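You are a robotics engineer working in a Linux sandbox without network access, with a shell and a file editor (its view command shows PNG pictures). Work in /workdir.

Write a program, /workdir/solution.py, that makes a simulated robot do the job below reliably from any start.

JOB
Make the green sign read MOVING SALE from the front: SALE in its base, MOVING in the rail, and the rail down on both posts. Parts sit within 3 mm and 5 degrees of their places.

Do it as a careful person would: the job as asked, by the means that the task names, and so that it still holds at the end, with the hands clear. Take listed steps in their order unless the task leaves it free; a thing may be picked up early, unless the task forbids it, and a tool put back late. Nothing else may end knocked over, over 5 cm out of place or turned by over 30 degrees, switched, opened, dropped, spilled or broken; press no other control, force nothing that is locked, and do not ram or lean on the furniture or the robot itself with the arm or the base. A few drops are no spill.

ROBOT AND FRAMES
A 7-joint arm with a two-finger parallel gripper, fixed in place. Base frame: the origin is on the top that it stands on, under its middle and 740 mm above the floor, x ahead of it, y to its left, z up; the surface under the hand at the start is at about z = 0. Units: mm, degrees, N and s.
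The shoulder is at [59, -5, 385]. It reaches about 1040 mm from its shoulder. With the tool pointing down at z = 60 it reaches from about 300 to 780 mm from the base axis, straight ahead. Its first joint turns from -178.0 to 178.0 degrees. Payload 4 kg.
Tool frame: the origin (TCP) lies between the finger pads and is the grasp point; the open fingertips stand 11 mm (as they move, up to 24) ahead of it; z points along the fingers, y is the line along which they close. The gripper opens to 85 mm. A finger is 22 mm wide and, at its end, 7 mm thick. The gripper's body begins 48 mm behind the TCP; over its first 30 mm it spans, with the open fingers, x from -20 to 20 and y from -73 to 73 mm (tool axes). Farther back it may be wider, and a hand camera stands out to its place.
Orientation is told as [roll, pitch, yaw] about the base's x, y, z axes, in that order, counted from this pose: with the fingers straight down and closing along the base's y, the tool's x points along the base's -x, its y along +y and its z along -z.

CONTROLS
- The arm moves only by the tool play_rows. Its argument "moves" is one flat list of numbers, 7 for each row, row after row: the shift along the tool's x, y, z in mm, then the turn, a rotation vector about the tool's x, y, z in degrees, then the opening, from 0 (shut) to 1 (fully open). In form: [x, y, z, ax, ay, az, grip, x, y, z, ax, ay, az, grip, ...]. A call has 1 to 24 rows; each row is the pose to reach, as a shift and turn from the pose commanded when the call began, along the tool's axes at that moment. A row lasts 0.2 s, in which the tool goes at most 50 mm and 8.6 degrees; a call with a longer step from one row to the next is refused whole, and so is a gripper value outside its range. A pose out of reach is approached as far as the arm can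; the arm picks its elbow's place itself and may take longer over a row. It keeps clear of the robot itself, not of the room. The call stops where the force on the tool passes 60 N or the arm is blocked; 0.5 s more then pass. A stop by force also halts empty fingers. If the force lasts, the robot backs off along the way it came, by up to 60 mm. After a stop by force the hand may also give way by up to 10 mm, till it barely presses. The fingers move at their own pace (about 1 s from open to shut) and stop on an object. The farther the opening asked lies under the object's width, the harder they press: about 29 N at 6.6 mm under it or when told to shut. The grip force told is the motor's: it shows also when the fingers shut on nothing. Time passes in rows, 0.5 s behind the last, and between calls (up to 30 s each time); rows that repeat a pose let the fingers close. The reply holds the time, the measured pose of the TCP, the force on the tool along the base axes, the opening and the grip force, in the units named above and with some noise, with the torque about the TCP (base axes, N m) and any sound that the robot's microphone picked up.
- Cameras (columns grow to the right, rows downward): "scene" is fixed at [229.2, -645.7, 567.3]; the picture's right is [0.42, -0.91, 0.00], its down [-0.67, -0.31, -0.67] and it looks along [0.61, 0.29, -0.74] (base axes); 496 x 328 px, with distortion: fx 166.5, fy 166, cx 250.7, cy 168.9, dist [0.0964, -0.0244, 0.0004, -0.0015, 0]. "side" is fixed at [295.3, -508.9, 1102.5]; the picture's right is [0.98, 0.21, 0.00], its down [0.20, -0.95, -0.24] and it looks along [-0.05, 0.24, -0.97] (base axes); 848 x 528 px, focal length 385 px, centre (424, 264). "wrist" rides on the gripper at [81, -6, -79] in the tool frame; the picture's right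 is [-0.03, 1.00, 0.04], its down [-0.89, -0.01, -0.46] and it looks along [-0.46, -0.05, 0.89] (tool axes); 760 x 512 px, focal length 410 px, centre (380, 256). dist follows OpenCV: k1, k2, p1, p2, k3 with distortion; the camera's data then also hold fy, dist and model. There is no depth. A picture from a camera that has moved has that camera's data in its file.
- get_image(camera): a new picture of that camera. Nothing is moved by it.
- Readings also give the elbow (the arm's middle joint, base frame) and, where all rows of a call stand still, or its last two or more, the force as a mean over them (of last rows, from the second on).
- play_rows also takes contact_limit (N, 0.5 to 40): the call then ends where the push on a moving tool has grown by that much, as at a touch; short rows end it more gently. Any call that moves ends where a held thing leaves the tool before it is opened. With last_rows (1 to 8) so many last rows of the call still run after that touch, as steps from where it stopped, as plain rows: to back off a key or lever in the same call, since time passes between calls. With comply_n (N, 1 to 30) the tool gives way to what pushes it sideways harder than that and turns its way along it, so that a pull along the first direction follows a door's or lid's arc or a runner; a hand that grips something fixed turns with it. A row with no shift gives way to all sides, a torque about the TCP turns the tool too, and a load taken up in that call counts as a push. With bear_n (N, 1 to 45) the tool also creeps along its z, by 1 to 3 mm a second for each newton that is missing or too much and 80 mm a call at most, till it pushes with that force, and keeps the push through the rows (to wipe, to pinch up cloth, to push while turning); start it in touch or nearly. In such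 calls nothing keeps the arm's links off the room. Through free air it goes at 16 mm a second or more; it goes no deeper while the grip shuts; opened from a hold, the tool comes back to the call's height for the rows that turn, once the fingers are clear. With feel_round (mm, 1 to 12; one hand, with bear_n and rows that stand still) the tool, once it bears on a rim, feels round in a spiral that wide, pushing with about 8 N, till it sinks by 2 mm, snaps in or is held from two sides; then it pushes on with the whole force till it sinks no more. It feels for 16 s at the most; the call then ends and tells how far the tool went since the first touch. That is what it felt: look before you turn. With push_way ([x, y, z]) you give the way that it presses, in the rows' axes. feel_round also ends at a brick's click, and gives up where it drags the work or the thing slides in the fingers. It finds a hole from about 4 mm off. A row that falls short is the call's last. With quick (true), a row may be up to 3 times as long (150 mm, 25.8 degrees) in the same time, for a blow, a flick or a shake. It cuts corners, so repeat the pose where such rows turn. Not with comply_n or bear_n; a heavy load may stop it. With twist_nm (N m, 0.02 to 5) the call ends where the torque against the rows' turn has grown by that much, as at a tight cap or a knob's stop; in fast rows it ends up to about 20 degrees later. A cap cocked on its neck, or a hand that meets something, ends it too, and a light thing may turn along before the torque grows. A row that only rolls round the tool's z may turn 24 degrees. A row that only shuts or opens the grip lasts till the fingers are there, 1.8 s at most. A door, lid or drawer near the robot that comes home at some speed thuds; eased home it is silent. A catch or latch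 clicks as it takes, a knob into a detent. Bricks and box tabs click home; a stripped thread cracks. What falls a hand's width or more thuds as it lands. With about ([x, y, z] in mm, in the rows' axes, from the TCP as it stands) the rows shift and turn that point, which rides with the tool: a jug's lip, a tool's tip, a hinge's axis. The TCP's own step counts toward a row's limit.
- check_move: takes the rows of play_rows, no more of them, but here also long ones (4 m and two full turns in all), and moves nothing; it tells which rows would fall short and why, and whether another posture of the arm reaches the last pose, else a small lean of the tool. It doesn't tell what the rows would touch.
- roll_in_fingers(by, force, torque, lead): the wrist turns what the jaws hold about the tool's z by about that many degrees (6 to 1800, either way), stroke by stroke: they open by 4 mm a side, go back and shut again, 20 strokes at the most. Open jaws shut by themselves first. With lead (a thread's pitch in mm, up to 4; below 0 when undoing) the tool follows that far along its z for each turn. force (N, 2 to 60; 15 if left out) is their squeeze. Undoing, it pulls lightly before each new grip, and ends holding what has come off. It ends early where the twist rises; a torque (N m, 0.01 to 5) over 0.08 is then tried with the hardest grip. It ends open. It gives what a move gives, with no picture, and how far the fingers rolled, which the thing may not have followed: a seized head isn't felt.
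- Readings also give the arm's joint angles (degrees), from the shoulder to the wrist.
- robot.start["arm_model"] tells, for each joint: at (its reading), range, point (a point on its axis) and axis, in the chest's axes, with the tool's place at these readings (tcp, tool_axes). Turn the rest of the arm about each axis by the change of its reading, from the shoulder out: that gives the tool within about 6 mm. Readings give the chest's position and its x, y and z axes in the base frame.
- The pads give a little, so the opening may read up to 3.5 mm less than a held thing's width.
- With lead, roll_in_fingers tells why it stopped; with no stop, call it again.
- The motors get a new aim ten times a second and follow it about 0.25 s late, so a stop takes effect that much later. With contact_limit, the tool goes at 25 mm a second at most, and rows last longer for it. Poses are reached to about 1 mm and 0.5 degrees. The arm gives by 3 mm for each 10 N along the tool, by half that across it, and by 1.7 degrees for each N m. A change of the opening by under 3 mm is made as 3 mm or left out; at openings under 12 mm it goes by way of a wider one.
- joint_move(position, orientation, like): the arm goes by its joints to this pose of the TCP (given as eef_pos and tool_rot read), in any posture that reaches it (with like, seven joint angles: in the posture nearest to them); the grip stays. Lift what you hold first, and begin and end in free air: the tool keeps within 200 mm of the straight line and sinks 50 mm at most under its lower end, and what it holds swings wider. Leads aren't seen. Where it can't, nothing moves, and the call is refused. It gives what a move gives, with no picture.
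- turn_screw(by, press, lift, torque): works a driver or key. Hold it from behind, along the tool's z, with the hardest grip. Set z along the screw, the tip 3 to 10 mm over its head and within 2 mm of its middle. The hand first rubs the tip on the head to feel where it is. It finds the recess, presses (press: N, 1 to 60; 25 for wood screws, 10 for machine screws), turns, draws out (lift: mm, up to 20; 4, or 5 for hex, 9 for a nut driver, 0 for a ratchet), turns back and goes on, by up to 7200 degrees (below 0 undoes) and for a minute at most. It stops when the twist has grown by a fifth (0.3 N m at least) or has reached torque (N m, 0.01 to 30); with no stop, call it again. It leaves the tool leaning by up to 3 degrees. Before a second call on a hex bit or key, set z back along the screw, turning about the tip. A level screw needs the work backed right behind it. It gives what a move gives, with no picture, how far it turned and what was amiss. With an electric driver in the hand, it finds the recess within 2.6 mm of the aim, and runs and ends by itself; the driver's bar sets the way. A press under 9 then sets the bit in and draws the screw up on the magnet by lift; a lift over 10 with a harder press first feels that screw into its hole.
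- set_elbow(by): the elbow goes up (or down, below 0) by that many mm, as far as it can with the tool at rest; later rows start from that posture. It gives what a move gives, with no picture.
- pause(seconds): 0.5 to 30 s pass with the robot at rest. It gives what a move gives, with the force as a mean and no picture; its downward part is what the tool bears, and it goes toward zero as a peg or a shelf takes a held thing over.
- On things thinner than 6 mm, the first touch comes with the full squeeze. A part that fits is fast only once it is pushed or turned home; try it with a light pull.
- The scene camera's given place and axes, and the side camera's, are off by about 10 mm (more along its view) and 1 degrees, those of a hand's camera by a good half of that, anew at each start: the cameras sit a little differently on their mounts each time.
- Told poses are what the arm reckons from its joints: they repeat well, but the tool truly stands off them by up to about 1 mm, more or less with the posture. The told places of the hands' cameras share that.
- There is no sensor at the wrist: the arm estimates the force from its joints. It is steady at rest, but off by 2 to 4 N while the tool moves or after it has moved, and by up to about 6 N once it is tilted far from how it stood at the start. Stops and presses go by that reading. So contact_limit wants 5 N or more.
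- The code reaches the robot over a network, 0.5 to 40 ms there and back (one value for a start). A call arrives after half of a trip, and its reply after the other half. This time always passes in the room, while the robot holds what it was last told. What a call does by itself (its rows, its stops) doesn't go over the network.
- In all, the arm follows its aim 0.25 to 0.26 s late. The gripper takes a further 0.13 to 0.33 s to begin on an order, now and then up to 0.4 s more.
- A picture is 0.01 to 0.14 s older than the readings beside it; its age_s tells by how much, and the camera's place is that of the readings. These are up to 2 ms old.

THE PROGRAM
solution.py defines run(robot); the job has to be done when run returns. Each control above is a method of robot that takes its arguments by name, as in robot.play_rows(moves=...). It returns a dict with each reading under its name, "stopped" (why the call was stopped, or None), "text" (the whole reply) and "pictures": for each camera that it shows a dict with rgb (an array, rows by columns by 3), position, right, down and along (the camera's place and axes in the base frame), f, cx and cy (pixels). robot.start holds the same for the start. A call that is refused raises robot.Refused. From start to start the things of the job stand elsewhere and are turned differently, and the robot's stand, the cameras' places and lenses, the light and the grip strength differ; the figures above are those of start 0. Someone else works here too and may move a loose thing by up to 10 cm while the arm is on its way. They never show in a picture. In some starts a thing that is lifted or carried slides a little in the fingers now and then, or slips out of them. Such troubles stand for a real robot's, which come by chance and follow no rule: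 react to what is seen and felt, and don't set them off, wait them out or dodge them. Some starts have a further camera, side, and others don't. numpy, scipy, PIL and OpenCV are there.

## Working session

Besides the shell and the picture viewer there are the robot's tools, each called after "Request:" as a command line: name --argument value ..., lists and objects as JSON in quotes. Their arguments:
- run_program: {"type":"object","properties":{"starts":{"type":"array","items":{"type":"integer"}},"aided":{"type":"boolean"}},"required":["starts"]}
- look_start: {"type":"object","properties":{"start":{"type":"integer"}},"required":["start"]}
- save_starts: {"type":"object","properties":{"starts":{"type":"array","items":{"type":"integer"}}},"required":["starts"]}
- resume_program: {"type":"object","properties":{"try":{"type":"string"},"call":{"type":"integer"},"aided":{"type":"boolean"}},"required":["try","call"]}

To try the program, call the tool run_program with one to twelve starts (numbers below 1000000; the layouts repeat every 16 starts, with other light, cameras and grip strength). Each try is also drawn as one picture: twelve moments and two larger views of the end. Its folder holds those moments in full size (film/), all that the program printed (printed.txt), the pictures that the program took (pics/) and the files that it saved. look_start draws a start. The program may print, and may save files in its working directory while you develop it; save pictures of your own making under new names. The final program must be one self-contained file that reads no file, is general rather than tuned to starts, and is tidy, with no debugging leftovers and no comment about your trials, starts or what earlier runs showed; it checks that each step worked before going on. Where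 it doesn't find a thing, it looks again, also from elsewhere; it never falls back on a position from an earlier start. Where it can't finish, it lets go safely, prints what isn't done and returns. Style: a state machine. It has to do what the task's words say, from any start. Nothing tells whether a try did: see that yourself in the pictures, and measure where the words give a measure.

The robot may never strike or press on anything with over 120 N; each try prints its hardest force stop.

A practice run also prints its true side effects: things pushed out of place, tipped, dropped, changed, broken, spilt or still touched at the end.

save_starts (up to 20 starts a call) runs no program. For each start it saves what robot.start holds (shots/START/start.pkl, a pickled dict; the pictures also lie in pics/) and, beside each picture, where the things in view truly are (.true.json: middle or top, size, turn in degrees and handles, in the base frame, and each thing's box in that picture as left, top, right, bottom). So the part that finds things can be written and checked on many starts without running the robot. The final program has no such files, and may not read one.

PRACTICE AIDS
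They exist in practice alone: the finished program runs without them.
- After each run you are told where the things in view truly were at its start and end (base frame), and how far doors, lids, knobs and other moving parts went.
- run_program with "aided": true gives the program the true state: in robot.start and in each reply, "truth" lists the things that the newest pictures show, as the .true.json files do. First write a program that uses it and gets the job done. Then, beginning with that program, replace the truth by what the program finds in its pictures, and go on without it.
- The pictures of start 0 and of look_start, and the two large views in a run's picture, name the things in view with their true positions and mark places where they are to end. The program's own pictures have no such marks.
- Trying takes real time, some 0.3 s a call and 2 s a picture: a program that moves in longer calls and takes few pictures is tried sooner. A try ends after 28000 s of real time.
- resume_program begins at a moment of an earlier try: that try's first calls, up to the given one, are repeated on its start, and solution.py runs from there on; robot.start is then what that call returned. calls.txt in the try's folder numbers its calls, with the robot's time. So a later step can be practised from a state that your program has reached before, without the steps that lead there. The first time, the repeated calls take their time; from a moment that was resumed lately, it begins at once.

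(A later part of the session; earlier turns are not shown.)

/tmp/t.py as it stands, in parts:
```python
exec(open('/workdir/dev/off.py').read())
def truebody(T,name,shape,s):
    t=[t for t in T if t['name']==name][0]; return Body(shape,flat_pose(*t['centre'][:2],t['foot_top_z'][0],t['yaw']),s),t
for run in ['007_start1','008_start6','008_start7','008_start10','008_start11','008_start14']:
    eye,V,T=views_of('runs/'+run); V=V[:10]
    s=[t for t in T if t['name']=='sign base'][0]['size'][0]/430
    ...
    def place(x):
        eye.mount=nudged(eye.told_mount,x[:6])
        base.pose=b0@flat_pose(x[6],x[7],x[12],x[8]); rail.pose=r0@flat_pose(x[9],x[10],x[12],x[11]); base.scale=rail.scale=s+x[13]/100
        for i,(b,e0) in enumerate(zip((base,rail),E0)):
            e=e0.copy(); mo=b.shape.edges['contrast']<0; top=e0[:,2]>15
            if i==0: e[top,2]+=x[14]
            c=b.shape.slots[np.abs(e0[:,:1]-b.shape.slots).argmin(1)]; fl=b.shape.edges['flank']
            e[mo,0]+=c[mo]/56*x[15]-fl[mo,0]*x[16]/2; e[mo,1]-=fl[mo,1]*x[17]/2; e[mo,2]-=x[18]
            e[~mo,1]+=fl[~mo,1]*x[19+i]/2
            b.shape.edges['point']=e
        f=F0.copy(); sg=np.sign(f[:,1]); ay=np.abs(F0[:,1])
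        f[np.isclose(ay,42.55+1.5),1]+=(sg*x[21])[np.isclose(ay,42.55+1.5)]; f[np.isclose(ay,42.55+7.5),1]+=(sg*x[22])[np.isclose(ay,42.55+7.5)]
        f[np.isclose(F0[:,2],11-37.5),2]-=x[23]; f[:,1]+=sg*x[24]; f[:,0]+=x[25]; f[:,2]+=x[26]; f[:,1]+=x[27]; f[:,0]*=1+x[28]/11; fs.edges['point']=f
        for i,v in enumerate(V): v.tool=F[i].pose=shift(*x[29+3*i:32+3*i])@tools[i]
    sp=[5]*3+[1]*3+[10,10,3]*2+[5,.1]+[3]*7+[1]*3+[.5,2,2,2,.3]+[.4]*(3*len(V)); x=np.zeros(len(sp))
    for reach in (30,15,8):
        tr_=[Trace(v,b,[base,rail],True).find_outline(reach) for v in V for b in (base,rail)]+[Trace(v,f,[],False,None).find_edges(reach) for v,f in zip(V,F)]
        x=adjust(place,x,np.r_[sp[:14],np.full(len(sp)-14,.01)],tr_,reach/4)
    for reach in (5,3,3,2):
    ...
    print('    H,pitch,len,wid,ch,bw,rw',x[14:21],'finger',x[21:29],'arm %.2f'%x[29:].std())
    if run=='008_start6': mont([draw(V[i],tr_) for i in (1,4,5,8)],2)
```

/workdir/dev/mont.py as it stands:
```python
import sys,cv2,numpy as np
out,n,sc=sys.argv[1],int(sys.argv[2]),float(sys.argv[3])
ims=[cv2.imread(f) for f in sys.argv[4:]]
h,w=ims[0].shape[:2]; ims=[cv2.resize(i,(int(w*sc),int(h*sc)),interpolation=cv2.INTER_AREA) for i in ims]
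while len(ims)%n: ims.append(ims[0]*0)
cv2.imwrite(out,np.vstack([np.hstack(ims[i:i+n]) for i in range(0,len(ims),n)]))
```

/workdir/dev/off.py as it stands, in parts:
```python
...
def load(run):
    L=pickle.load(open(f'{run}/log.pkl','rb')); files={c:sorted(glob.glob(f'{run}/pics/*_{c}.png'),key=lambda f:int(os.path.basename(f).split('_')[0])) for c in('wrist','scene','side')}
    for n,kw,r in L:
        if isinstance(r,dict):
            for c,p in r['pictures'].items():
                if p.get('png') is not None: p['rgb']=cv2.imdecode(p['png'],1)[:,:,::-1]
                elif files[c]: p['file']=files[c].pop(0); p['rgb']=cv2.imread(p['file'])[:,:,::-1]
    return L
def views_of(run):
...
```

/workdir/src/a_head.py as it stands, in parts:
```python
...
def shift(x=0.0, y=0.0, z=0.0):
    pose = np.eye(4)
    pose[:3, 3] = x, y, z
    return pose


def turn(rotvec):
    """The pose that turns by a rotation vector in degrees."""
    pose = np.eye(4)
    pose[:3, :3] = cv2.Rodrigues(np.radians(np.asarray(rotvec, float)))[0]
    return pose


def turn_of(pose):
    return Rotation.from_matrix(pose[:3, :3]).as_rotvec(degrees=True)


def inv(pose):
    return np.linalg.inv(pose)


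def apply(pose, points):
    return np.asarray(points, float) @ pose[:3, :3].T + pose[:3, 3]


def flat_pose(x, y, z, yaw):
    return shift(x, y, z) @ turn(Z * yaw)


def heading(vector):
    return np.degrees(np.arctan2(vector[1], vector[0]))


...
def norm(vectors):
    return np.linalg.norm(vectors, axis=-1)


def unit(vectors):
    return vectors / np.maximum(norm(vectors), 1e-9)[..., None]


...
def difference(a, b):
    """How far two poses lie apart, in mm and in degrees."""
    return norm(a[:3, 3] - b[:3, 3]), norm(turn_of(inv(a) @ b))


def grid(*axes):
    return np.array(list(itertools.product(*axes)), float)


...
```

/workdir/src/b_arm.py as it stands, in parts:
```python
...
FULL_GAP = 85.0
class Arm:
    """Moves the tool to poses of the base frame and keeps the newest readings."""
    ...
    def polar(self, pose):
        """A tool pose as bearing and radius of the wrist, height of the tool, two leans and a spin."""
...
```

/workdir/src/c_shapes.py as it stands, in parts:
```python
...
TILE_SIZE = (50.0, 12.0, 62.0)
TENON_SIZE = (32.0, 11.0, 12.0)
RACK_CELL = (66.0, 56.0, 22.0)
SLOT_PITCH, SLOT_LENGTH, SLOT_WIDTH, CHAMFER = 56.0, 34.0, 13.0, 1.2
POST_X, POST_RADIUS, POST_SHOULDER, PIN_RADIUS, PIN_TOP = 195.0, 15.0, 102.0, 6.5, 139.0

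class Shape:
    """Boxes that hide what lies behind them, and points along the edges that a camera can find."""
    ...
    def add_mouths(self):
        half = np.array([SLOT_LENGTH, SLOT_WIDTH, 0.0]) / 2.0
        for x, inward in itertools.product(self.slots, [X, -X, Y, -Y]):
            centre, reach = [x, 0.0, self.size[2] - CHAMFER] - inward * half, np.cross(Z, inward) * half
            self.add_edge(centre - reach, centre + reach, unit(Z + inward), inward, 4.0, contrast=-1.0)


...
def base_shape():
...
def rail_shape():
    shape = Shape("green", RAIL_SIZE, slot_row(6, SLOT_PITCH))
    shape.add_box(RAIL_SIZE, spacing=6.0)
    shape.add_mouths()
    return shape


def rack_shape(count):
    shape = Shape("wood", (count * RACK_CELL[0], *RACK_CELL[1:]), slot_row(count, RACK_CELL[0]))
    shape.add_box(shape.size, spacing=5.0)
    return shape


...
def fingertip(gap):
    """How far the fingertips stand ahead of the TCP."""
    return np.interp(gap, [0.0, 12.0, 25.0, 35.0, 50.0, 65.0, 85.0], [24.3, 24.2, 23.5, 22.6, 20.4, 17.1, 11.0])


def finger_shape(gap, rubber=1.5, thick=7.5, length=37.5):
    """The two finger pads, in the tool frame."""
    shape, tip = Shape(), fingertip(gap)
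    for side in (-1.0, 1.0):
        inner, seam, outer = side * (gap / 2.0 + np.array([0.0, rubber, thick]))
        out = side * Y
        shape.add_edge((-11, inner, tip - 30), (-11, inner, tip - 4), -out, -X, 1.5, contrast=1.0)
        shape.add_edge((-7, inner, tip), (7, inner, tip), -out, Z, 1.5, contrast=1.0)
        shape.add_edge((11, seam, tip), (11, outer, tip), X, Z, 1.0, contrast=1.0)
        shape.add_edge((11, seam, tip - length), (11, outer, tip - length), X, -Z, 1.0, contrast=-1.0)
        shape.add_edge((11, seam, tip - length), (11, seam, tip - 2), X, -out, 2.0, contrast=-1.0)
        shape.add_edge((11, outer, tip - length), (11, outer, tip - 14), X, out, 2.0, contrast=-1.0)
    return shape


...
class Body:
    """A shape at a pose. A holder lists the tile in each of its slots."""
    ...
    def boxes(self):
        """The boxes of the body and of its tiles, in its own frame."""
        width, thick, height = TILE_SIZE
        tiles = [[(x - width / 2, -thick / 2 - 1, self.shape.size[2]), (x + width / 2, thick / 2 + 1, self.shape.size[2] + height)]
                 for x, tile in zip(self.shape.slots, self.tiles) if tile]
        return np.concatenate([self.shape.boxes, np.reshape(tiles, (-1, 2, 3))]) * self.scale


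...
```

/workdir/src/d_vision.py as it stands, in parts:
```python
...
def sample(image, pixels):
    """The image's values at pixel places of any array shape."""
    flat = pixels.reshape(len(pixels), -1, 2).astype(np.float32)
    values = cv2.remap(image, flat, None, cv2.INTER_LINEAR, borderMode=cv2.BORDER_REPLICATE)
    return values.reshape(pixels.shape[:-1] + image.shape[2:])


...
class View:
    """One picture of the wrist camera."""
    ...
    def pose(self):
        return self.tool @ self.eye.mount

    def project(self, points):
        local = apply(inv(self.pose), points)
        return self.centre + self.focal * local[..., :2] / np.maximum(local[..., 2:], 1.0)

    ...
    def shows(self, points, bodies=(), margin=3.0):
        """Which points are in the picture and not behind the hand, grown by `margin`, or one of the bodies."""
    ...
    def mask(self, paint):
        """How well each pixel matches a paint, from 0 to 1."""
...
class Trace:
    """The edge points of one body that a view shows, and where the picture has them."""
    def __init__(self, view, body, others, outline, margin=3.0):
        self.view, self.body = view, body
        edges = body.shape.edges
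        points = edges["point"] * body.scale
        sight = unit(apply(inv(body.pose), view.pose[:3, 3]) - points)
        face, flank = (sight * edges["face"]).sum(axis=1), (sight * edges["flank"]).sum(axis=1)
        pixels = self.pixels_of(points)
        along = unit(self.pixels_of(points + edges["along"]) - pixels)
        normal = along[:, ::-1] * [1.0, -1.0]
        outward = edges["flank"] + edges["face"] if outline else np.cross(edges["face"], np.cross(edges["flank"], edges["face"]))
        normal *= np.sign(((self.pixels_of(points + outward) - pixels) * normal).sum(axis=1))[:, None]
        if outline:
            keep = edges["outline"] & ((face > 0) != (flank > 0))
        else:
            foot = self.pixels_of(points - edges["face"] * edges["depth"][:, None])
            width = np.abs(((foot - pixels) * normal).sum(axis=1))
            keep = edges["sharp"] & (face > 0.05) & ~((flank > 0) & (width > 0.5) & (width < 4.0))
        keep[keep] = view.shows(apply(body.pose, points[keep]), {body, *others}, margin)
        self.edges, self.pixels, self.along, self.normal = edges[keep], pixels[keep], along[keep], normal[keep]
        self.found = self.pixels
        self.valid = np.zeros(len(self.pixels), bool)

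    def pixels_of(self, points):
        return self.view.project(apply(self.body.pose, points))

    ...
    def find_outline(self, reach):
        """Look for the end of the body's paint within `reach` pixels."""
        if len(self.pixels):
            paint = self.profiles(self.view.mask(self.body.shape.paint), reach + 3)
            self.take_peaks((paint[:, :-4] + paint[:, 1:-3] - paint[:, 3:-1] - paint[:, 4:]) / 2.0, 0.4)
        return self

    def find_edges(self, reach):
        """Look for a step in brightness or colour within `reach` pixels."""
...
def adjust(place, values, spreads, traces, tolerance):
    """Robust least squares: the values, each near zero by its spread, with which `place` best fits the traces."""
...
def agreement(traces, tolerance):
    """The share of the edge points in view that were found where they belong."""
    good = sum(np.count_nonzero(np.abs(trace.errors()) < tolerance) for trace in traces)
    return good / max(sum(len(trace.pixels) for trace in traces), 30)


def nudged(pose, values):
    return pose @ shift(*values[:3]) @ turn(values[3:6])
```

View /workdir/m.png

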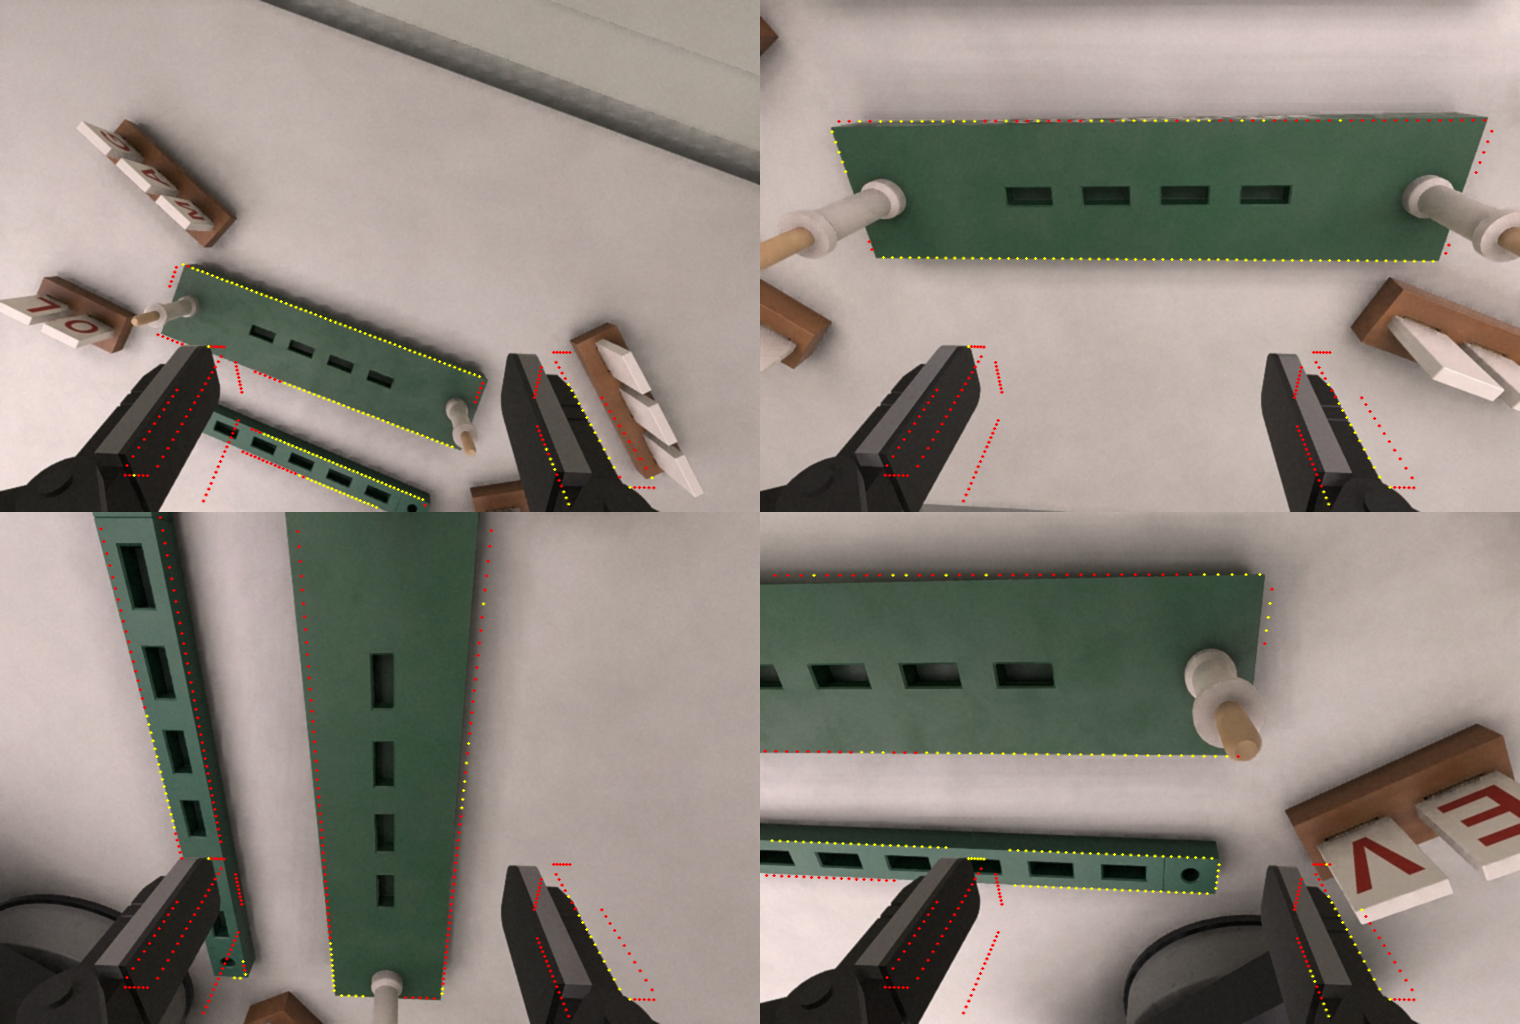

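```bash
cd /workdir; python3 - <<'E'
s=open('src/d_vision.py').read()
s=s.replace("view.shows(apply(body.pose, points[keep]), {body, *others}, margin)","view.shows(apply(body.pose, (points + 2.0 * edges[\"face\"])[keep]), {body, *others}, margin)")
s=s.replace("        self.found = self.pixels\n","        self.found = self.pixels; self.keep=keep\n")
s+='''def find_fingers(views):
    """Shift the camera's mount till the open fingers' edges lie where the pictures have them."""
    view = views[0]
    light = np.log(np.max([each.image.mean(axis=2) for each in views], axis=0) + 10.0)
    for step, span in ((1.5, 24.0), (0.4, 2.0)):
        trace = Trace(view, Body(finger_shape(view.gap), view.tool), (), False, None)
        local = apply(inv(view.eye.mount), trace.edges["point"])
        offsets = grid(*[np.arange(-span, span + 0.1, step)] * 3)
        moved = (local - offsets[:, None]).astype(np.float32)
        pixels = view.centre + view.focal * moved[..., :2] / moved[..., 2:]
        smooth, across = cv2.GaussianBlur(light, (0, 0), 2.0 * step), trace.normal * 3.0 * step
        score = (sample(smooth, pixels + across) - sample(smooth, pixels - across)) @ trace.edges["contrast"]
        view.eye.mount = view.eye.mount @ shift(*offsets[np.argmax(score)])


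'''
open('src/d_vision.py','w').write(s)
s=open('/tmp/t.py').read()
s=s.replace("    b0,r0=","    find_fingers(V[:4]); m0=eye.mount\n    b0,r0=").replace("nudged(eye.told_mount,x[:6])","nudged(eye.told_mount,x[:6])").replace("x=np.zeros(len(sp))","x=np.zeros(len(sp)); x[:3]=(inv(eye.told_mount)@m0)[:3,3]")
s=s.replace("def truebody","""def _err(self):
    pixels = self.pixels_of(self.body.shape.edges["point"][self.keep] * self.body.scale)
    return ((pixels - self.found) * self.normal).sum(axis=1)[self.valid]
Trace.errors=_err
def truebody""").replace("None).find_edges(reach) for v,f in zip(V,F)]\n        x=adjust(place,x,np","None).find_edges(4) for v,f in zip(V,F)]\n        x=adjust(place,x,np")
open('/tmp/t.py','w').write(s)
E
python3 /tmp/t.py
```

```text
Traceback (most recent call last):
  File "/tmp/t.py", line 13, in <module>
    find_fingers(V[:4]); m0=eye.mount
    ~~~~~~~~~~~~^^^^^^^
  File "/workdir/src/d_vision.py", line 183, in find_fingers
    score = (sample(smooth, pixels + across) - sample(smooth, pixels - across)) @ trace.edges["contrast"]
             ~~~~~~^^^^^^^^^^^^^^^^^^^^^^^^^
  File "/workdir/src/d_vision.py", line 13, in sample
    values = cv2.remap(image, flat, None, cv2.INTER_LINEAR, borderMode=cv2.BORDER_REPLICATE)
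cv2.error: OpenCV(4.12.0) /io/opencv/modules/imgproc/src/imgwarp.cpp:1713: error: (-215:Assertion failed) dst.cols < SHRT_MAX && dst.rows < SHRT_MAX && src.cols < SHRT_MAX && src.rows < SHRT_MAX in function 'remap'
```

```bash
cd /workdir; sed -i 's/((1.5, 24.0), (0.4, 2.0))/((1.5, 21.0), (0.4, 2.0))/' src/d_vision.py; python3 /tmp/t.py
```

```text
007_start1 mount [ 0.39  6.32  8.17  0.3  -0.14 -0.27] pose [-0.25 -0.16  0.28 -0.29 -0.41  0.42  0.02 -0.02] agree 0.87 0.86
    H,pitch,len,wid,ch,bw,rw [-0.03 -0.15 -0.58  1.19 -1.13 -0.18 -0.55] finger [ 0.02 -0.87 -0.11  0.14 -0.02 -0.5  -0.23 -0.04] arm 0.10
008_start6 mount [ 9.34  4.52  0.53 -0.43 -0.33  0.41] pose [-1.31  0.87  0.37 -1.4  -0.19 -0.03  0.02  0.08] agree 0.88 0.86
    H,pitch,len,wid,ch,bw,rw [ 0.15 -0.06 -0.13  1.56 -1.22 -0.06 -0.5 ] finger [-0.06 -1.    0.07  0.1   0.3  -0.59  0.01  0.05] arm 0.17
008_start7 mount [-5.62  4.65 -0.83 -0.23 -0.17 -0.  ] pose [ 0.63 -0.08  0.16  0.3  -0.25 -0.07 -1.85 -0.  ] agree 0.86 0.89
    H,pitch,len,wid,ch,bw,rw [ 0.   -0.06 -0.83  1.16 -1.15 -0.08 -0.45] finger [-0.06 -0.94 -0.15 -0.01  0.15  1.19 -0.3  -0.08] arm 0.14
008_start10 mount [-1.42  5.8  -9.22 -0.67 -0.15  0.36] pose [-0.57  0.41  0.33  0.09 -0.01 -0.3  -1.05  0.01] agree 0.88 0.89
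    H,pitch,len,wid,ch,bw,rw [ 0.   -0.07 -0.59  1.22 -1.13 -0.16 -0.5 ] finger [ 0.03 -0.86 -0.19  0.07  0.15  0.63  0.13 -0.09] arm 0.13
008_start11 mount [-5.3  -2.18 -7.94  0.46 -0.23  0.08] pose [-0.27 -1.1   0.23  0.28 -1.14 -0.2  -0.61 -0.02] agree 0.87 0.89
    H,pitch,len,wid,ch,bw,rw [-0.44 -0.15 -0.6   1.11 -1.12 -0.15 -0.5 ] finger [ 0.08 -0.82 -0.26  0.02 -0.22  1.01 -0.16 -0.15] arm 0.14
008_start14 mount [-2.15  1.83 -4.48  0.31 -0.47 -0.28] pose [ 0.11  0.19  0.25 -0.33 -0.08  0.14 -1.05 -0.02] agree 0.88 0.89
    H,pitch,len,wid,ch,bw,rw [-0.31 -0.03 -0.53  1.06 -0.95  0.08 -0.41] finger [ 0.12 -0.76 -0.27  0.07  0.18  1.12  0.16 -0.16] arm 0.09
```

```bash
cd /workdir; python3 - <<'E'
s=open('/tmp/t.py').read()
s=s.replace("['007_start1','008_start6','008_start7','008_start10','008_start11','008_start14']","['008_start6']").replace("V=V[:10]","VA=V; V=V[:10]").replace("[.5,2,2,2,.3]","[.5,.1,.1,.1,.3]")
s=s[:s.index("    if run=='008_start6'")]+'''
def prof(v,T,a,b,name):
    a,b=np.array(a,float),np.array(b,float); n=int(norm(b-a)*10); P=np.linspace(a,b,n+1)
    I=sample(v.image,v.project(apply(T,P))[None])[0]; I=cv2.GaussianBlur(I,(1,0),0,sigmaY=2); g=norm(np.gradient(I,axis=0)); sg=np.gradient(I.mean(1))
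    k=np.argmax(np.abs(b-a)); print(name,[(round(float(P[i,k]),1),round(float(sg[i]*10))) for i in range(1,n) if g[i]>g[i-1] and g[i]>=g[i+1] and g[i]>1.3])
v=VA[8]; print(apply(inv(base.pose),v.pose[:3,3]),base.scale)
prof(v,base.pose,(60,0,30),(110,0,30),'slot x'); prof(v,base.pose,(84,-12,30),(84,12,30),'slot y')
print(apply(inv(rail.pose),v.pose[:3,3]))
prof(v,rail.pose,(180,0,22),(215,0,22),'hole x'); prof(v,rail.pose,(193,-20,22),(193,20,22),'hole y')
v=VA[9]; print(apply(inv(base.pose),v.pose[:3,3]))
for z in (36,60,97,115,130,136,138): prof(v,base.pose,(170,0,z),(215,0,z),'post z%d'%z)
for x in (181,193,203): prof(v,base.pose,(x,0,80),(x,0,145),'post x%d'%x)
T=flat_pose(418,-334,-6,-30)
for v in VA[13:15]:
    print(apply(inv(T),v.pose[:3,3]))
    prof(v,T,(-35,0,12),(35,0,12),'tile x'); prof(v,T,(-25,32,12),(25,32,12),'tenon x'); prof(v,T,(0,-45,12),(0,45,12),'tile y')
prof(VA[13],T,(0,37,-5),(0,37,15),'t'); prof(VA[13],T,(16,32,-5),(16,32,15),'tenon z');prof(VA[13],T,(25,0,-5),(25,0,15),'tile z')
'''
open('/tmp/t2.py','w').write(s)
E
python3 /tmp/t2.py
```

```text
008_start6 mount [ 9.4   4.38  0.76 -0.43 -0.33  0.41] pose [-1.32  0.88  0.36 -1.4  -0.17 -0.03 -0.19  0.08] agree 0.89 0.86
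    H,pitch,len,wid,ch,bw,rw [ 0.14 -0.05 -0.1   1.57 -1.22 -0.07 -0.5 ] finger [-0.03 -0.95  0.18  0.26  0.   -0.   -0.    0.07] arm 0.17
[164.45  48.54 252.75] 0.9984593725652552
slot x [(66.3, -38), (68.0, -24), (73.4, 9), (100.6, 40)]
slot y [(-7.8, -27), (-6.2, -33), (-3.3, -9), (-2.5, 10), (7.6, 30)]
[164.19 199.97 252.75]
hole x [(183.6, -30), (196.3, 41), (209.8, 42)]
hole y [(-16.8, -34), (-6.8, -10), (-4.8, -18), (6.6, 41), (16.8, -26)]
[204.45 163.44 166.65]
post z36 [(175.7, 81), (181.5, -26), (197.1, 12), (204.1, -42), (214.3, 58)]
post z60 [(179.4, 64), (180.5, -11), (200.5, -54), (212.7, 96)]
post z97 [(175.2, -8), (176.6, -18), (177.9, -8), (202.8, 13), (203.9, -107)]
post z115 [(179.0, -12), (179.9, 35), (184.0, 29), (185.0, -8), (195.5, 13), (196.3, -40)]
post z130 [(182.1, -78), (184.1, 100), (185.0, -14), (186.4, -13), (195.4, 16), (196.3, -82)]
post z136 [(185.1, 115), (186.1, -13), (186.8, -14), (187.8, -14), (194.4, 13), (195.4, -84)]
post z138 [(186.1, 119), (187.5, -20), (192.4, 8), (193.5, 14), (194.4, -83)]
post x181 [(91.0, -14), (92.8, 10), (99.2, 53), (106.5, 7), (107.6, -146), (108.7, 35), (125.0, -47), (128.7, 81), (130.4, -97), (143.7, 59)]
post x193 [(91.5, 9), (98.4, 32), (99.8, -9), (102.1, -82), (103.4, 10), (138.7, 122), (139.5, -183), (141.7, 29), (143.3, 24), (144.6, 11)]
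post x203 [(87.4, 38), (95.9, 50), (101.9, 31), (104.6, 11), (106.3, -87), (118.3, -33), (120.1, -29), (120.9, 28), (124.2, -49), (124.9, 13), (140.1, 24), (143.4, 12), (144.5, 11)]
[ 58.5   -8.77 133.07]
tile x [(-26.5, -8), (-23.9, 44), (25.6, -64), (26.8, -10), (28.4, -33), (29.3, 10), (30.1, 12), (31.3, 11), (32.4, 12)]
tenon x [(-15.6, 6), (16.7, -74), (17.8, -8), (20.4, 55), (23.9, 8)]
tile y [(-41.7, -11), (-39.9, -8), (-38.8, -8), (-37.5, -9), (-35.9, 60), (25.3, -89), (26.0, 37), (36.5, 28), (37.4, -41), (38.3, 11)]
[-12.62 -76.41 133.99]
tile x [(-27.1, -8), (-24.2, 80), (-23.2, -8), (25.2, -71), (28.2, 10), (29.9, 10), (31.7, 8)]
tenon x [(-15.3, -3), (17.0, 2)]
tile y [(-42.5, -11), (-40.7, -8), (-38.6, 12), (-36.5, 57), (25.1, -97), (26.1, 46), (36.5, 1)]
t [(10.9, 12), (13.1, -16)]
tenon z [(10.2, 37)]
tile z [(-1.9, 10), (9.7, 21), (12.2, 9)]
```

```bash
cd /workdir; python3 - <<'E'
s=open('src/c_shapes.py').read()
s=s.replace("TENON_SIZE = (32.0, 11.0, 12.0)","TENON_SIZE = (32.0, 12.0, 12.0)")
s=s.replace("SLOT_PITCH, SLOT_LENGTH, SLOT_WIDTH, CHAMFER = 56.0, 34.0, 13.0, 1.2","SLOT_PITCH, SLOT_LENGTH, SLOT_WIDTH = 56.0, 33.6, 14.2")
s=s.replace("195.0, 15.0, 102.0, 6.5, 139.0","190.0, 14.0, 104.0, 6.0, 139.0").replace("self.size[2] - CHAMFER]","self.size[2]]")
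s=s.replace("unit(Z + inward), inward, 4.0","Z, inward, 4.0")
s=s.replace("def finger_shape(gap, rubber=1.5, thick=7.5, length=37.5):","def finger_shape(gap):").replace("shape, tip = Shape(), fingertip(gap)","shape, tip, length = Shape(), fingertip(gap), 37.4").replace("[0.0, rubber, thick]","[0.1, 1.6, 6.7]")
s+='''def placed_boxes(solids):
    """Middles, axes and half sizes of the boxes in a list of (pose, boxes)."""
    middles = np.concatenate([apply(pose, boxes.mean(axis=1)) for pose, boxes in solids])
    axes = np.concatenate([np.repeat(pose[None, :3, :3], len(boxes), axis=0) for pose, boxes in solids])
    halves = np.concatenate([(boxes[:, 1] - boxes[:, 0]) / 2.0 for _, boxes in solids])
    return middles, axes.transpose(0, 2, 1), halves


def clearance(solids, others):
    """A lower bound of the distance between two lists of (pose, boxes); negative if they overlap."""
    (middle_a, axes_a, half_a), (middle_b, axes_b, half_b) = placed_boxes(solids), placed_boxes(others)
    a, b = np.indices((len(middle_a), len(middle_b))).reshape(2, -1)
    crossed = np.cross(axes_a[a][:, :, None], axes_b[b][:, None]).reshape(-1, 9, 3)
    ways = unit(np.concatenate([axes_a[a], axes_b[b], crossed + 1e-6], axis=1))
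    apart = np.abs(ways @ (middle_b[b] - middle_a[a])[:, :, None])
    for axes, half in ((axes_a[a], half_a[a]), (axes_b[b], half_b[b])):
        apart -= np.abs(ways @ axes.transpose(0, 2, 1)) @ half[:, :, None]
    return apart.max(axis=1).min()


'''
open('src/c_shapes.py','w').write(s)
s=open('src/d_vision.py').read()
s=s.replace("; self.keep=keep","")
s+='''def find_white(views):
    """Take the colour cast from the lighter half of what the views show, which is mostly the table."""
    colours = np.concatenate([view.image[::6, ::6].reshape(-1, 3) for view in views])
    colours = colours[colours.max(axis=1) < 250.0]
    white = np.median(colours[colours.sum(axis=1) > np.median(colours.sum(axis=1))], axis=0)
    views[0].eye.white = white / white.mean()


class PaintMap:
    """Where the views show one paint, as a map of a level plane."""

    CELL = 4.0
    XS, YS = np.arange(-350.0, 1100.0, CELL), np.arange(-1000.0, 1000.0, CELL)

    def __init__(self, views, paint, height):
        self.points = grid(self.XS, self.YS, [height])
        total, count = np.zeros((2, len(self.points)), np.float32)
        for view in views:
            seen = view.shows(self.points)
            pixels = view.project(self.points).reshape(len(self.XS), -1, 2)
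            total += seen * sample(view.mask(paint), pixels).ravel()
            count += seen
        self.evidence = (total - 0.3 * count) / np.maximum(count, 1.0)

    def best_rectangle(self, length, width):
        """Score, x, y and yaw of the best place for a painted rectangle with bare surroundings."""
        cells = int((length / 2.0 + 30.0) / self.CELL)
        offsets = grid(*[np.arange(-cells, cells + 1) * self.CELL] * 2, [0.0])
        evidence, found = self.evidence.reshape(len(self.XS), -1), []
        for yaw in np.arange(0.0, 180.0, 3.0):
            outside = (np.abs(apply(turn(-Z * yaw), offsets)[:, :2]) - [length / 2.0, width / 2.0]).max(axis=1)
            inside, ring = outside < 2.0, (outside > 12.0) & (outside < 24.0)
            scores = cv2.filter2D(evidence, -1, (inside - 0.5 * ring).reshape(2 * cells + 1, -1)).ravel()
            found.append((scores.max() - 0.15 * ring.sum(), *self.points[scores.argmax(), :2], yaw))
        return max(found)

    def erase(self, body, margin):
        half = np.array(body.shape.size[:2]) * body.scale / 2.0 + margin
        self.evidence[(np.abs(apply(inv(body.pose), self.points)[:, :2]) < half).all(axis=1)] = -0.3


def fit(body, views, others, spreads, outline=(), edges=(4, 3, 2), margin=3.0):
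    """Move a body to where the views show it, and tell how well it then agrees with them.

    `spreads` say how far it may shift and turn along its own axes; `outline` and `edges` are the
    reaches in pixels of the coarse rounds, by its paint, and of the fine ones.
    """
    start, values = body.pose, np.zeros(6)

    def place(trial):
        body.pose = nudged(start, trial)

    for reach in outline:
        traces = [Trace(view, body, others, True, margin).find_outline(reach) for view in views]
        values = adjust(place, values, spreads, traces, reach / 3.0)
    for reach in edges:
        traces = [Trace(view, body, others, False, margin).find_edges(reach) for view in views]
        values = adjust(place, values, spreads, traces, reach / 3.0)
    return agreement(traces, 1.3)


def calibrate(views, bodies, others):
    """Fit the camera's mount, the parts' scale, the table's height and the bodies' places together."""
    eye, starts, scale = views[0].eye, [body.pose for body in bodies], bodies[0].scale
    so_far = inv(eye.told_mount) @ eye.mount
    values = np.concatenate([so_far[:3, 3], turn_of(so_far), np.zeros(2 + 3 * len(bodies))])
    spreads = [6.0] * 3 + [0.6] * 3 + [5.0, 8.0] + [15.0, 15.0, 4.0] * len(bodies)
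    pads = finger_shape(FULL_GAP)

    def place(trial):
        eye.mount = nudged(eye.told_mount, trial)
        for body, start, (x, y, yaw) in zip(bodies, starts, trial[8:].reshape(-1, 3)):
            body.scale, body.pose = scale + trial[6] / 100.0, start @ flat_pose(x, y, trial[7], yaw)

    for reach, outline in ((24, True), (14, True), (8, True), (5, True), (4, False), (3, False), (2, False)):
        traces = [Trace(view, body, others, outline) for view in views for body in bodies]
        traces = [trace.find_outline(reach) if outline else trace.find_edges(reach) for trace in traces]
        fingers = [Trace(view, Body(pads, view.tool), (), False, None).find_edges(min(reach, 4)) for view in views]
        values = adjust(place, values, spreads, traces + fingers, reach / 3.0)
    return min(agreement(traces, 1.3), agreement(fingers, 1.3))


def face_patch(view, pose, xs, zs, others):
    """Pixel places of a grid on the x-z plane of a pose, and which of them are in sight."""
    points = apply(pose, grid(zs, [0.0], xs)[:, ::-1])
    seen = view.shows(points - 1.5 * pose[:3, 1], others) & (unit(view.pose[:3, 3] - points) @ pose[:3, 1] < -0.15)
    return view.project(points).reshape(len(zs), -1, 2), seen.reshape(len(zs), -1)


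'''
open('src/d_vision.py','w').write(s)
E
cat > /tmp/t3.py <<'E'
exec(open('/workdir/dev/off.py').read())
for run in ['007_start1','008_start6','008_start7','008_start10','008_start11','008_start14']:
    eye,V,T=views_of('runs/'+run); S=V[:4]; t0=time.time()
    find_white(S); find_fingers(S)
    m=PaintMap(S,'green',18); B=[]
    for sh in (base_shape(),rail_shape()):
        sc,x,y,yaw=m.best_rectangle(sh.size[0]*.97,sh.size[1]*.97); b=Body(sh,flat_pose(x,y,0,yaw),.97); m.erase(b,20); B.append(b); b.sc=sc/(sh.size[0]*sh.size[1]/16)
    q=calibrate(S,B,B); s=B[0].scale; z=B[0].pose[2,3]
    print(run,'q %.2f s %.3f z %.1f'%(q,s,z),[t['foot_top_z'][0] for t in T if t['name']=='sign base'],(inv(eye.told_mount)@eye.mount)[:3,3],turn_of(inv(eye.told_mount)@eye.mount))
    m=PaintMap(S,'wood',z+14)
    for k in range(5):
        sc,x,y,yaw,n=max((*m.best_rectangle(66*n*s,56*s),n) for n in (2,3))
        b=Body(rack_shape(n),flat_pose(x,y,z,yaw),s); b.tiles=[1]*n; m.erase(b,15); b.sc=sc/(66*n*56/16)
        if k<4: B.append(b)
        else: print('   next',b.sc)
    for b in B:
        p0=b.pose
        q=fit(b,S,B,[15,15,.5,.01,.01,8],outline=(14,8,4))
        t=min([t for t in T if t['name']!='letter tile'],key=lambda t:norm(t['centre'][:2]-b.pose[:2,3]))
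        print('   %s sc %.2f q %.2f'%(b.shape.size[0],b.sc,q),b.pose[:2,3]-t['centre'][:2],'%.1f'%((heading(b.pose[:,0])-t['yaw']+90)%180-90),np.array(difference(p0,b.pose)))
    print(time.time()-t0)
E
python3 /tmp/t3.py
```

```text
007_start1 q 0.89 s 0.984 z -7.0 [-7.0] [0.63 6.11 8.81] [ 0.24 -0.12 -0.27]
   next -0.050324668719138925
   430.0 sc 0.49 q 0.98 [-0.36 -0.06] 0.2 [0.07 0.  ]
   420.0 sc 0.35 q 0.96 [-0.31 -0.  ] 0.4 [0.05 0.01]
   198.0 sc 0.36 q 0.99 [-0.58 -0.16] -0.5 [1.65 1.51]
   198.0 sc 0.33 q 0.98 [-1.03 -1.23] 0.1 [2.23 0.88]
   132.0 sc 0.27 q 0.97 [-0.42  0.67] 0.5 [3.6  0.47]
   132.0 sc 0.24 q 0.88 [-0.31 -1.5 ] -0.6 [2.28 0.45]
6.5488121509552
008_start6 q 0.92 s 0.998 z -7.1 [-6.0] [9.53 4.46 1.35] [-0.46 -0.4   0.42]
   next -0.049350644396497056
   430.0 sc 0.33 q 0.96 [1.67 1.5 ] 0.4 [0.05 0.  ]
   420.0 sc 0.51 q 1.00 [0.85 2.02] -0.1 [0.02 0.  ]
   198.0 sc 0.24 q 0.95 [1.29 1.91] -0.1 [1.3  1.07]
   132.0 sc 0.34 q 0.96 [0.75 2.19] -0.4 [2.2  1.63]
   198.0 sc 0.22 q 0.99 [1.57 0.58] 0.1 [1.49 0.06]
   132.0 sc 0.17 q 0.99 [0.8  1.53] 0.1 [0.57 1.13]
6.604932546615601
008_start7 q 0.92 s 0.995 z -2.7 [-2.0] [-5.2   5.26 -2.08] [-0.19 -0.21  0.05]
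   next -0.05129870129870129
   430.0 sc 0.51 q 0.95 [-0.51 -0.59] 0.1 [0.09 0.  ]
   420.0 sc 0.44 q 1.00 [-0.35 -0.33] -0.1 [0.1 0. ]
   198.0 sc 0.34 q 1.00 [-0.14 -0.25] 0.2 [3.32 0.22]
   132.0 sc 0.34 q 1.00 [-0.03 -1.01] 0.2 [5.07 0.19]
   132.0 sc 0.27 q 0.78 [-0.51 -0.36] 0.4 [2.69 0.65]
   132.0 sc 0.25 q 1.00 [-24.31 -23.52] 0.2 [7.24 1.79]
6.461298227310181
008_start10 q 0.91 s 0.953 z -7.6 [-7.0] [-1.52  6.26 -9.72] [-0.65 -0.15  0.36]
   next -0.04772726612173634
   430.0 sc 0.49 q 0.94 [-0.4   0.92] 0.3 [0.06 0.  ]
   420.0 sc 0.37 q 1.00 [-0.1  0.2] -0.3 [0.04 0.  ]
   198.0 sc 0.36 q 0.99 [0.14 0.54] 0.4 [2.78 0.4 ]
   132.0 sc 0.34 q 0.98 [-1.    0.64] 0.4 [2.59 0.57]
   198.0 sc 0.21 q 1.00 [-1.44  1.05] 0.4 [3.57 2.35]
   132.0 sc 0.28 q 0.92 [-0.62 -0.26] -0.2 [3.83 1.84]
6.5314130783081055
008_start11 q 0.91 s 0.993 z -1.4 [-2.0] [-5.05 -1.8  -9.08] [ 0.53 -0.27  0.11]
   next -0.04870129374714639
   430.0 sc 0.36 q 0.94 [-1.18  0.98] 0.2 [0.13 0.01]
   420.0 sc 0.36 q 0.87 [-0.86  0.67] -0.2 [0.18 0.01]
   198.0 sc 0.34 q 0.90 [-0.16  1.74] -0.4 [0.31 0.38]
   198.0 sc 0.27 q 0.87 [-1.63  0.28] -0.2 [3.38 1.19]
   132.0 sc 0.27 q 0.79 [-1.14  0.97] -0.3 [0.98 1.31]
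   132.0 sc 0.18 q 0.97 [-1.22  0.51] -0.1 [3.71 1.11]
6.7067670822143555
008_start14 q 0.92 s 0.920 z -6.1 [-8.0] [-2.4   2.39 -5.27] [ 0.2  -0.42 -0.28]
   next -0.04675324510186265
   430.0 sc 0.35 q 0.95 [-0.72 -0.49] 0.2 [0.12 0.  ]
   420.0 sc 0.38 q 0.98 [-0.5  -0.31] 0.1 [0.1  0.01]
   198.0 sc 0.08 q 0.99 [-0.56 -2.02] 0.1 [1.14 0.06]
   132.0 sc 0.06 q 0.66 [-4.15 -0.55] -0.2 [5.35 0.77]
   198.0 sc 0.03 q 0.70 [-1.59  1.17] -0.5 [1.84 0.49]
   132.0 sc 0.01 q 0.88 [-1.    0.75] 0.4 [4.07 5.35]
6.497001647949219
```

```bash
cd /workdir; python3 dev/mont.py m.png 4 0.5 $(ls runs/008_start7/pics/*wrist.png | sed -n '2,5p') $(ls runs/008_start14/pics/*wrist.png | sed -n '2,5p')
```

```text
(no output)
```

View /workdir/m.png

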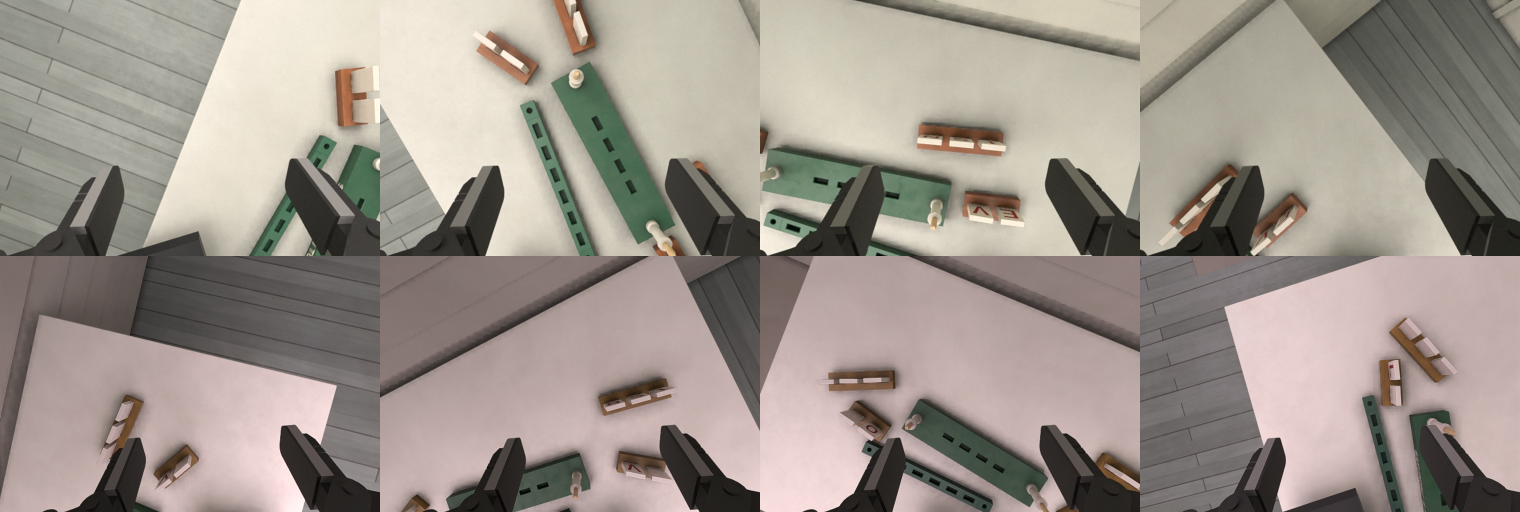

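Request:
save_starts --starts '[20,21,22,23,24,25,26,27,28,29,30,31,32,33,34,35,36,37,38,39]'

```text
shots/20: start.pkl, pics/000_scene.true.json, pics/000_wrist.true.json, pics/000_side.true.json
shots/21: start.pkl, pics/000_scene.true.json, pics/000_wrist.true.json, pics/000_side.true.json
shots/22: start.pkl, pics/000_scene.true.json, pics/000_wrist.true.json, pics/000_side.true.json
shots/23: start.pkl, pics/000_scene.true.json, pics/000_wrist.true.json, pics/000_side.true.json
shots/24: start.pkl, pics/000_scene.true.json, pics/000_wrist.true.json, pics/000_side.true.json
shots/25: start.pkl, pics/000_scene.true.json, pics/000_wrist.true.json, pics/000_side.true.json
shots/26: start.pkl, pics/000_scene.true.json, pics/000_wrist.true.json, pics/000_side.true.json
shots/27: start.pkl, pics/000_scene.true.json, pics/000_wrist.true.json, pics/000_side.true.json
shots/28: start.pkl, pics/000_scene.true.json, pics/000_wrist.true.json, pics/000_side.true.json
shots/29: start.pkl, pics/000_scene.true.json, pics/000_wrist.true.json, pics/000_side.true.json
shots/30: start.pkl, pics/000_scene.true.json, pics/000_wrist.true.json, pics/000_side.true.json
shots/31: start.pkl, pics/000_scene.true.json, pics/000_wrist.true.json, pics/000_side.true.json
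shots/32: start.pkl, pics/000_scene.true.json, pics/000_wrist.true.json, pics/000_side.true.json
shots/33: start.pkl, pics/000_scene.true.json, pics/000_wrist.true.json, pics/000_side.true.json
shots/34: start.pkl, pics/000_scene.true.json, pics/000_wrist.true.json, pics/000_side.true.json
shots/35: start.pkl, pics/000_scene.true.json, pics/000_wrist.true.json, pics/000_side.true.json
shots/36: start.pkl, pics/000_scene.true.json, pics/000_wrist.true.json, pics/000_side.true.json
shots/37: start.pkl, pics/000_scene.true.json, pics/000_wrist.true.json, pics/000_side.true.json
shots/38: start.pkl, pics/000_scene.true.json, pics/000_wrist.true.json, pics/000_side.true.json
shots/39: start.pkl, pics/000_scene.true.json, pics/000_wrist.true.json, pics/000_side.true.json
```

Request:
save_starts --starts '[40,41,42,43,44,45,46,47,48,49,50,51,52,53,54,55,56,57,58,59]'

```text
shots/40: start.pkl, pics/000_scene.true.json, pics/000_wrist.true.json, pics/000_side.true.json
shots/41: start.pkl, pics/000_scene.true.json, pics/000_wrist.true.json, pics/000_side.true.json
shots/42: start.pkl, pics/000_scene.true.json, pics/000_wrist.true.json, pics/000_side.true.json
shots/43: start.pkl, pics/000_scene.true.json, pics/000_wrist.true.json, pics/000_side.true.json
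shots/44: start.pkl, pics/000_scene.true.json, pics/000_wrist.true.json, pics/000_side.true.json
shots/45: start.pkl, pics/000_scene.true.json, pics/000_wrist.true.json, pics/000_side.true.json
shots/46: start.pkl, pics/000_scene.true.json, pics/000_wrist.true.json, pics/000_side.true.json
shots/47: start.pkl, pics/000_scene.true.json, pics/000_wrist.true.json, pics/000_side.true.json
shots/48: start.pkl, pics/000_scene.true.json, pics/000_wrist.true.json, pics/000_side.true.json
shots/49: start.pkl, pics/000_scene.true.json, pics/000_wrist.true.json, pics/000_side.true.json
shots/50: start.pkl, pics/000_scene.true.json, pics/000_wrist.true.json, pics/000_side.true.json
shots/51: start.pkl, pics/000_scene.true.json, pics/000_wrist.true.json, pics/000_side.true.json
shots/52: start.pkl, pics/000_scene.true.json, pics/000_wrist.true.json, pics/000_side.true.json
shots/53: start.pkl, pics/000_scene.true.json, pics/000_wrist.true.json, pics/000_side.true.json
shots/54: start.pkl, pics/000_scene.true.json, pics/000_wrist.true.json, pics/000_side.true.json
shots/55: start.pkl, pics/000_scene.true.json, pics/000_wrist.true.json, pics/000_side.true.json
shots/56: start.pkl, pics/000_scene.true.json, pics/000_wrist.true.json, pics/000_side.true.json
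shots/57: start.pkl, pics/000_scene.true.json, pics/000_wrist.true.json, pics/000_side.true.json
shots/58: start.pkl, pics/000_scene.true.json, pics/000_wrist.true.json, pics/000_side.true.json
shots/59: start.pkl, pics/000_scene.true.json, pics/000_wrist.true.json, pics/000_side.true.json
```

```bash
cd /workdir; cat > /tmp/t4.py <<'E'
exec(open('/workdir/dev/off.py').read())
rows=[]
for s in range(60):
    d=pickle.load(open(f'shots/{s}/start.pkl','rb'))
    for cam in ('side','wrist'):
        im=cv2.GaussianBlur(d['pictures'][cam]['rgb'].astype(np.float32),(0,0),.7); T=json.load(open(f'shots/{s}/pics/000_{cam}.true.json'))['things']
        def px(names,g):
            m=np.zeros(im.shape[:2],bool)
            for t in T:
                if t['name'] in names: l,u,r,b=t['box']; m[max(0,u-g):b+g,max(0,l-g):r+g]=1
            if cam=='wrist': m[320:]=0
            return im[m]
        a=px(['sign base','sign rail'],20) if cam=='side' else im[:300].reshape(-1,3)
        w=np.median(a[a.sum(1)>np.percentile(a.sum(1),55)],0); wn=w/w.mean()
        def ch(p): L=np.log(p/wn+4); return np.c_[L[:,0]-L[:,1],L[:,1]-L[:,2],p.mean(1)/w.mean()]
        g=ch(px(['sign base','sign rail'],0)); g=g[(g[:,0]<-.12)&(g[:,2]<.8)]
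        o=ch(px(['letter tile','tile rack'],12)); o=o[(o[:,0]+o[:,1]>.25)&(o[:,2]<.8)&(o[:,0]>0)]
        f=lambda v: np.median(v,0) if len(v)>500 else np.full(3,np.nan)
        rows.append(np.r_[s,cam=='wrist',w,f(g),f(o)])
R=np.array(rows)
for c in (0,1):
    r=R[R[:,1]==c]; print(np.nanpercentile(np.c_[r[:,2:],r[:,8]+r[:,9]],[0,5,50,95,100],axis=0))
print([round(pickle.load(open(f'shots/{s}/start.pkl','rb'))['pictures']['wrist']['f']) for s in range(60)])
M=[]
for s in range(60):
    class Rb: start=pickle.load(open(f'shots/{s}/start.pkl','rb'))
    arm=Arm(Rb); eye=Eye(arm); v=View(eye,Rb.start['pictures']['wrist'],85); find_fingers([v]); t=Trace(v,Body(finger_shape(85),v.tool),(),False,None).find_edges(4)
    M.append(np.r_[(inv(eye.told_mount)@eye.mount)[:3,3],eye.mount[:3,3],agreement([t],2),arm.polar(arm.pose)[[0,1,2,5]]])
print(np.percentile(M,[0,5,50,95,100],axis=0))
E
python3 /tmp/t4.py
```

```text
Traceback (most recent call last):
  File "/tmp/t4.py", line 16, in <module>
    g=ch(px(['sign base','sign rail'],0)); g=g[(g[:,0]<-.12)&(g[:,2]<.8)]
         ~~^^^^^^^^^^^^^^^^^^^^^^^^^^^^^
  File "/tmp/t4.py", line 10, in px
    if t['name'] in names: l,u,r,b=t['box']; m[max(0,u-g):b+g,max(0,l-g):r+g]=1
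                                   ~^^^^^^^
KeyError: 'box'
```

```bash
cd /workdir; sed -i "s/if t\['name'\] in names:/if t['name'] in names and 'box' in t:/" /tmp/t4.py; python3 /tmp/t4.py
```

```text
[[128.67 128.76 117.87  -0.43   0.04   0.36   0.19   0.13   0.31   0.42]
 [139.84 139.05 129.97  -0.4    0.08   0.37   0.21   0.19   0.37   0.47]
 [173.64 169.07 157.74  -0.31   0.14   0.44   0.29   0.26   0.45   0.55]
 [205.86 200.79 189.91  -0.25   0.2    0.56   0.36   0.41   0.56   0.68]
 [222.94 217.02 208.73  -0.23   0.22   0.57   0.39   0.49   0.61   0.84]]
[[130.95 119.16 116.81  -0.46   0.02   0.29   0.19   0.15   0.36   0.45]
 [145.61 142.96 131.27  -0.44   0.06   0.31   0.24   0.18   0.36   0.5 ]
 [176.42 176.26 159.27  -0.35   0.15   0.44   0.31   0.31   0.45   0.62]
 [240.89 230.09 217.83  -0.23   0.25   0.56   0.38   0.48   0.57   0.76]
 [254.2  251.   235.18  -0.2    0.29   0.64   0.42   0.49   0.69   0.83]]
[410, 384, 448, 409, 393, 412, 391, 446, 396, 426, 434, 368, 357, 436, 396, 400, 381, 364, 449, 406, 370, 446, 409, 443, 372, 394, 366, 362, 392, 397, 356, 374, 445, 417, 380, 415, 357, 427, 411, 408, 446, 401, 448, 405, 444, 420, 422, 375, 400, 402, 416, 398, 357, 395, 450, 425, 382, 431, 387, 403]
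[[ -10.1    -4.9   -16.     67.75   -9.75  -88.14    0.77  -74.46  389.66  243.6  -179.54]
 [  -5.6    -3.41  -10.11   69.86   -8.05  -85.48    0.8   -49.36  410.51  249.69 -173.17]
 [  -1.1     2.5     0.2    81.15   -1.02  -77.96    0.88   12.06  485.42  309.65  138.37]
 [   5.65    9.82   10.11   89.34    9.31  -65.94    0.92   53.67  510.3   354.4   177.29]
 [   8.2    11.3    15.3    96.26   11.52  -59.73    0.93   84.26  523.96  357.6   179.23]]
```

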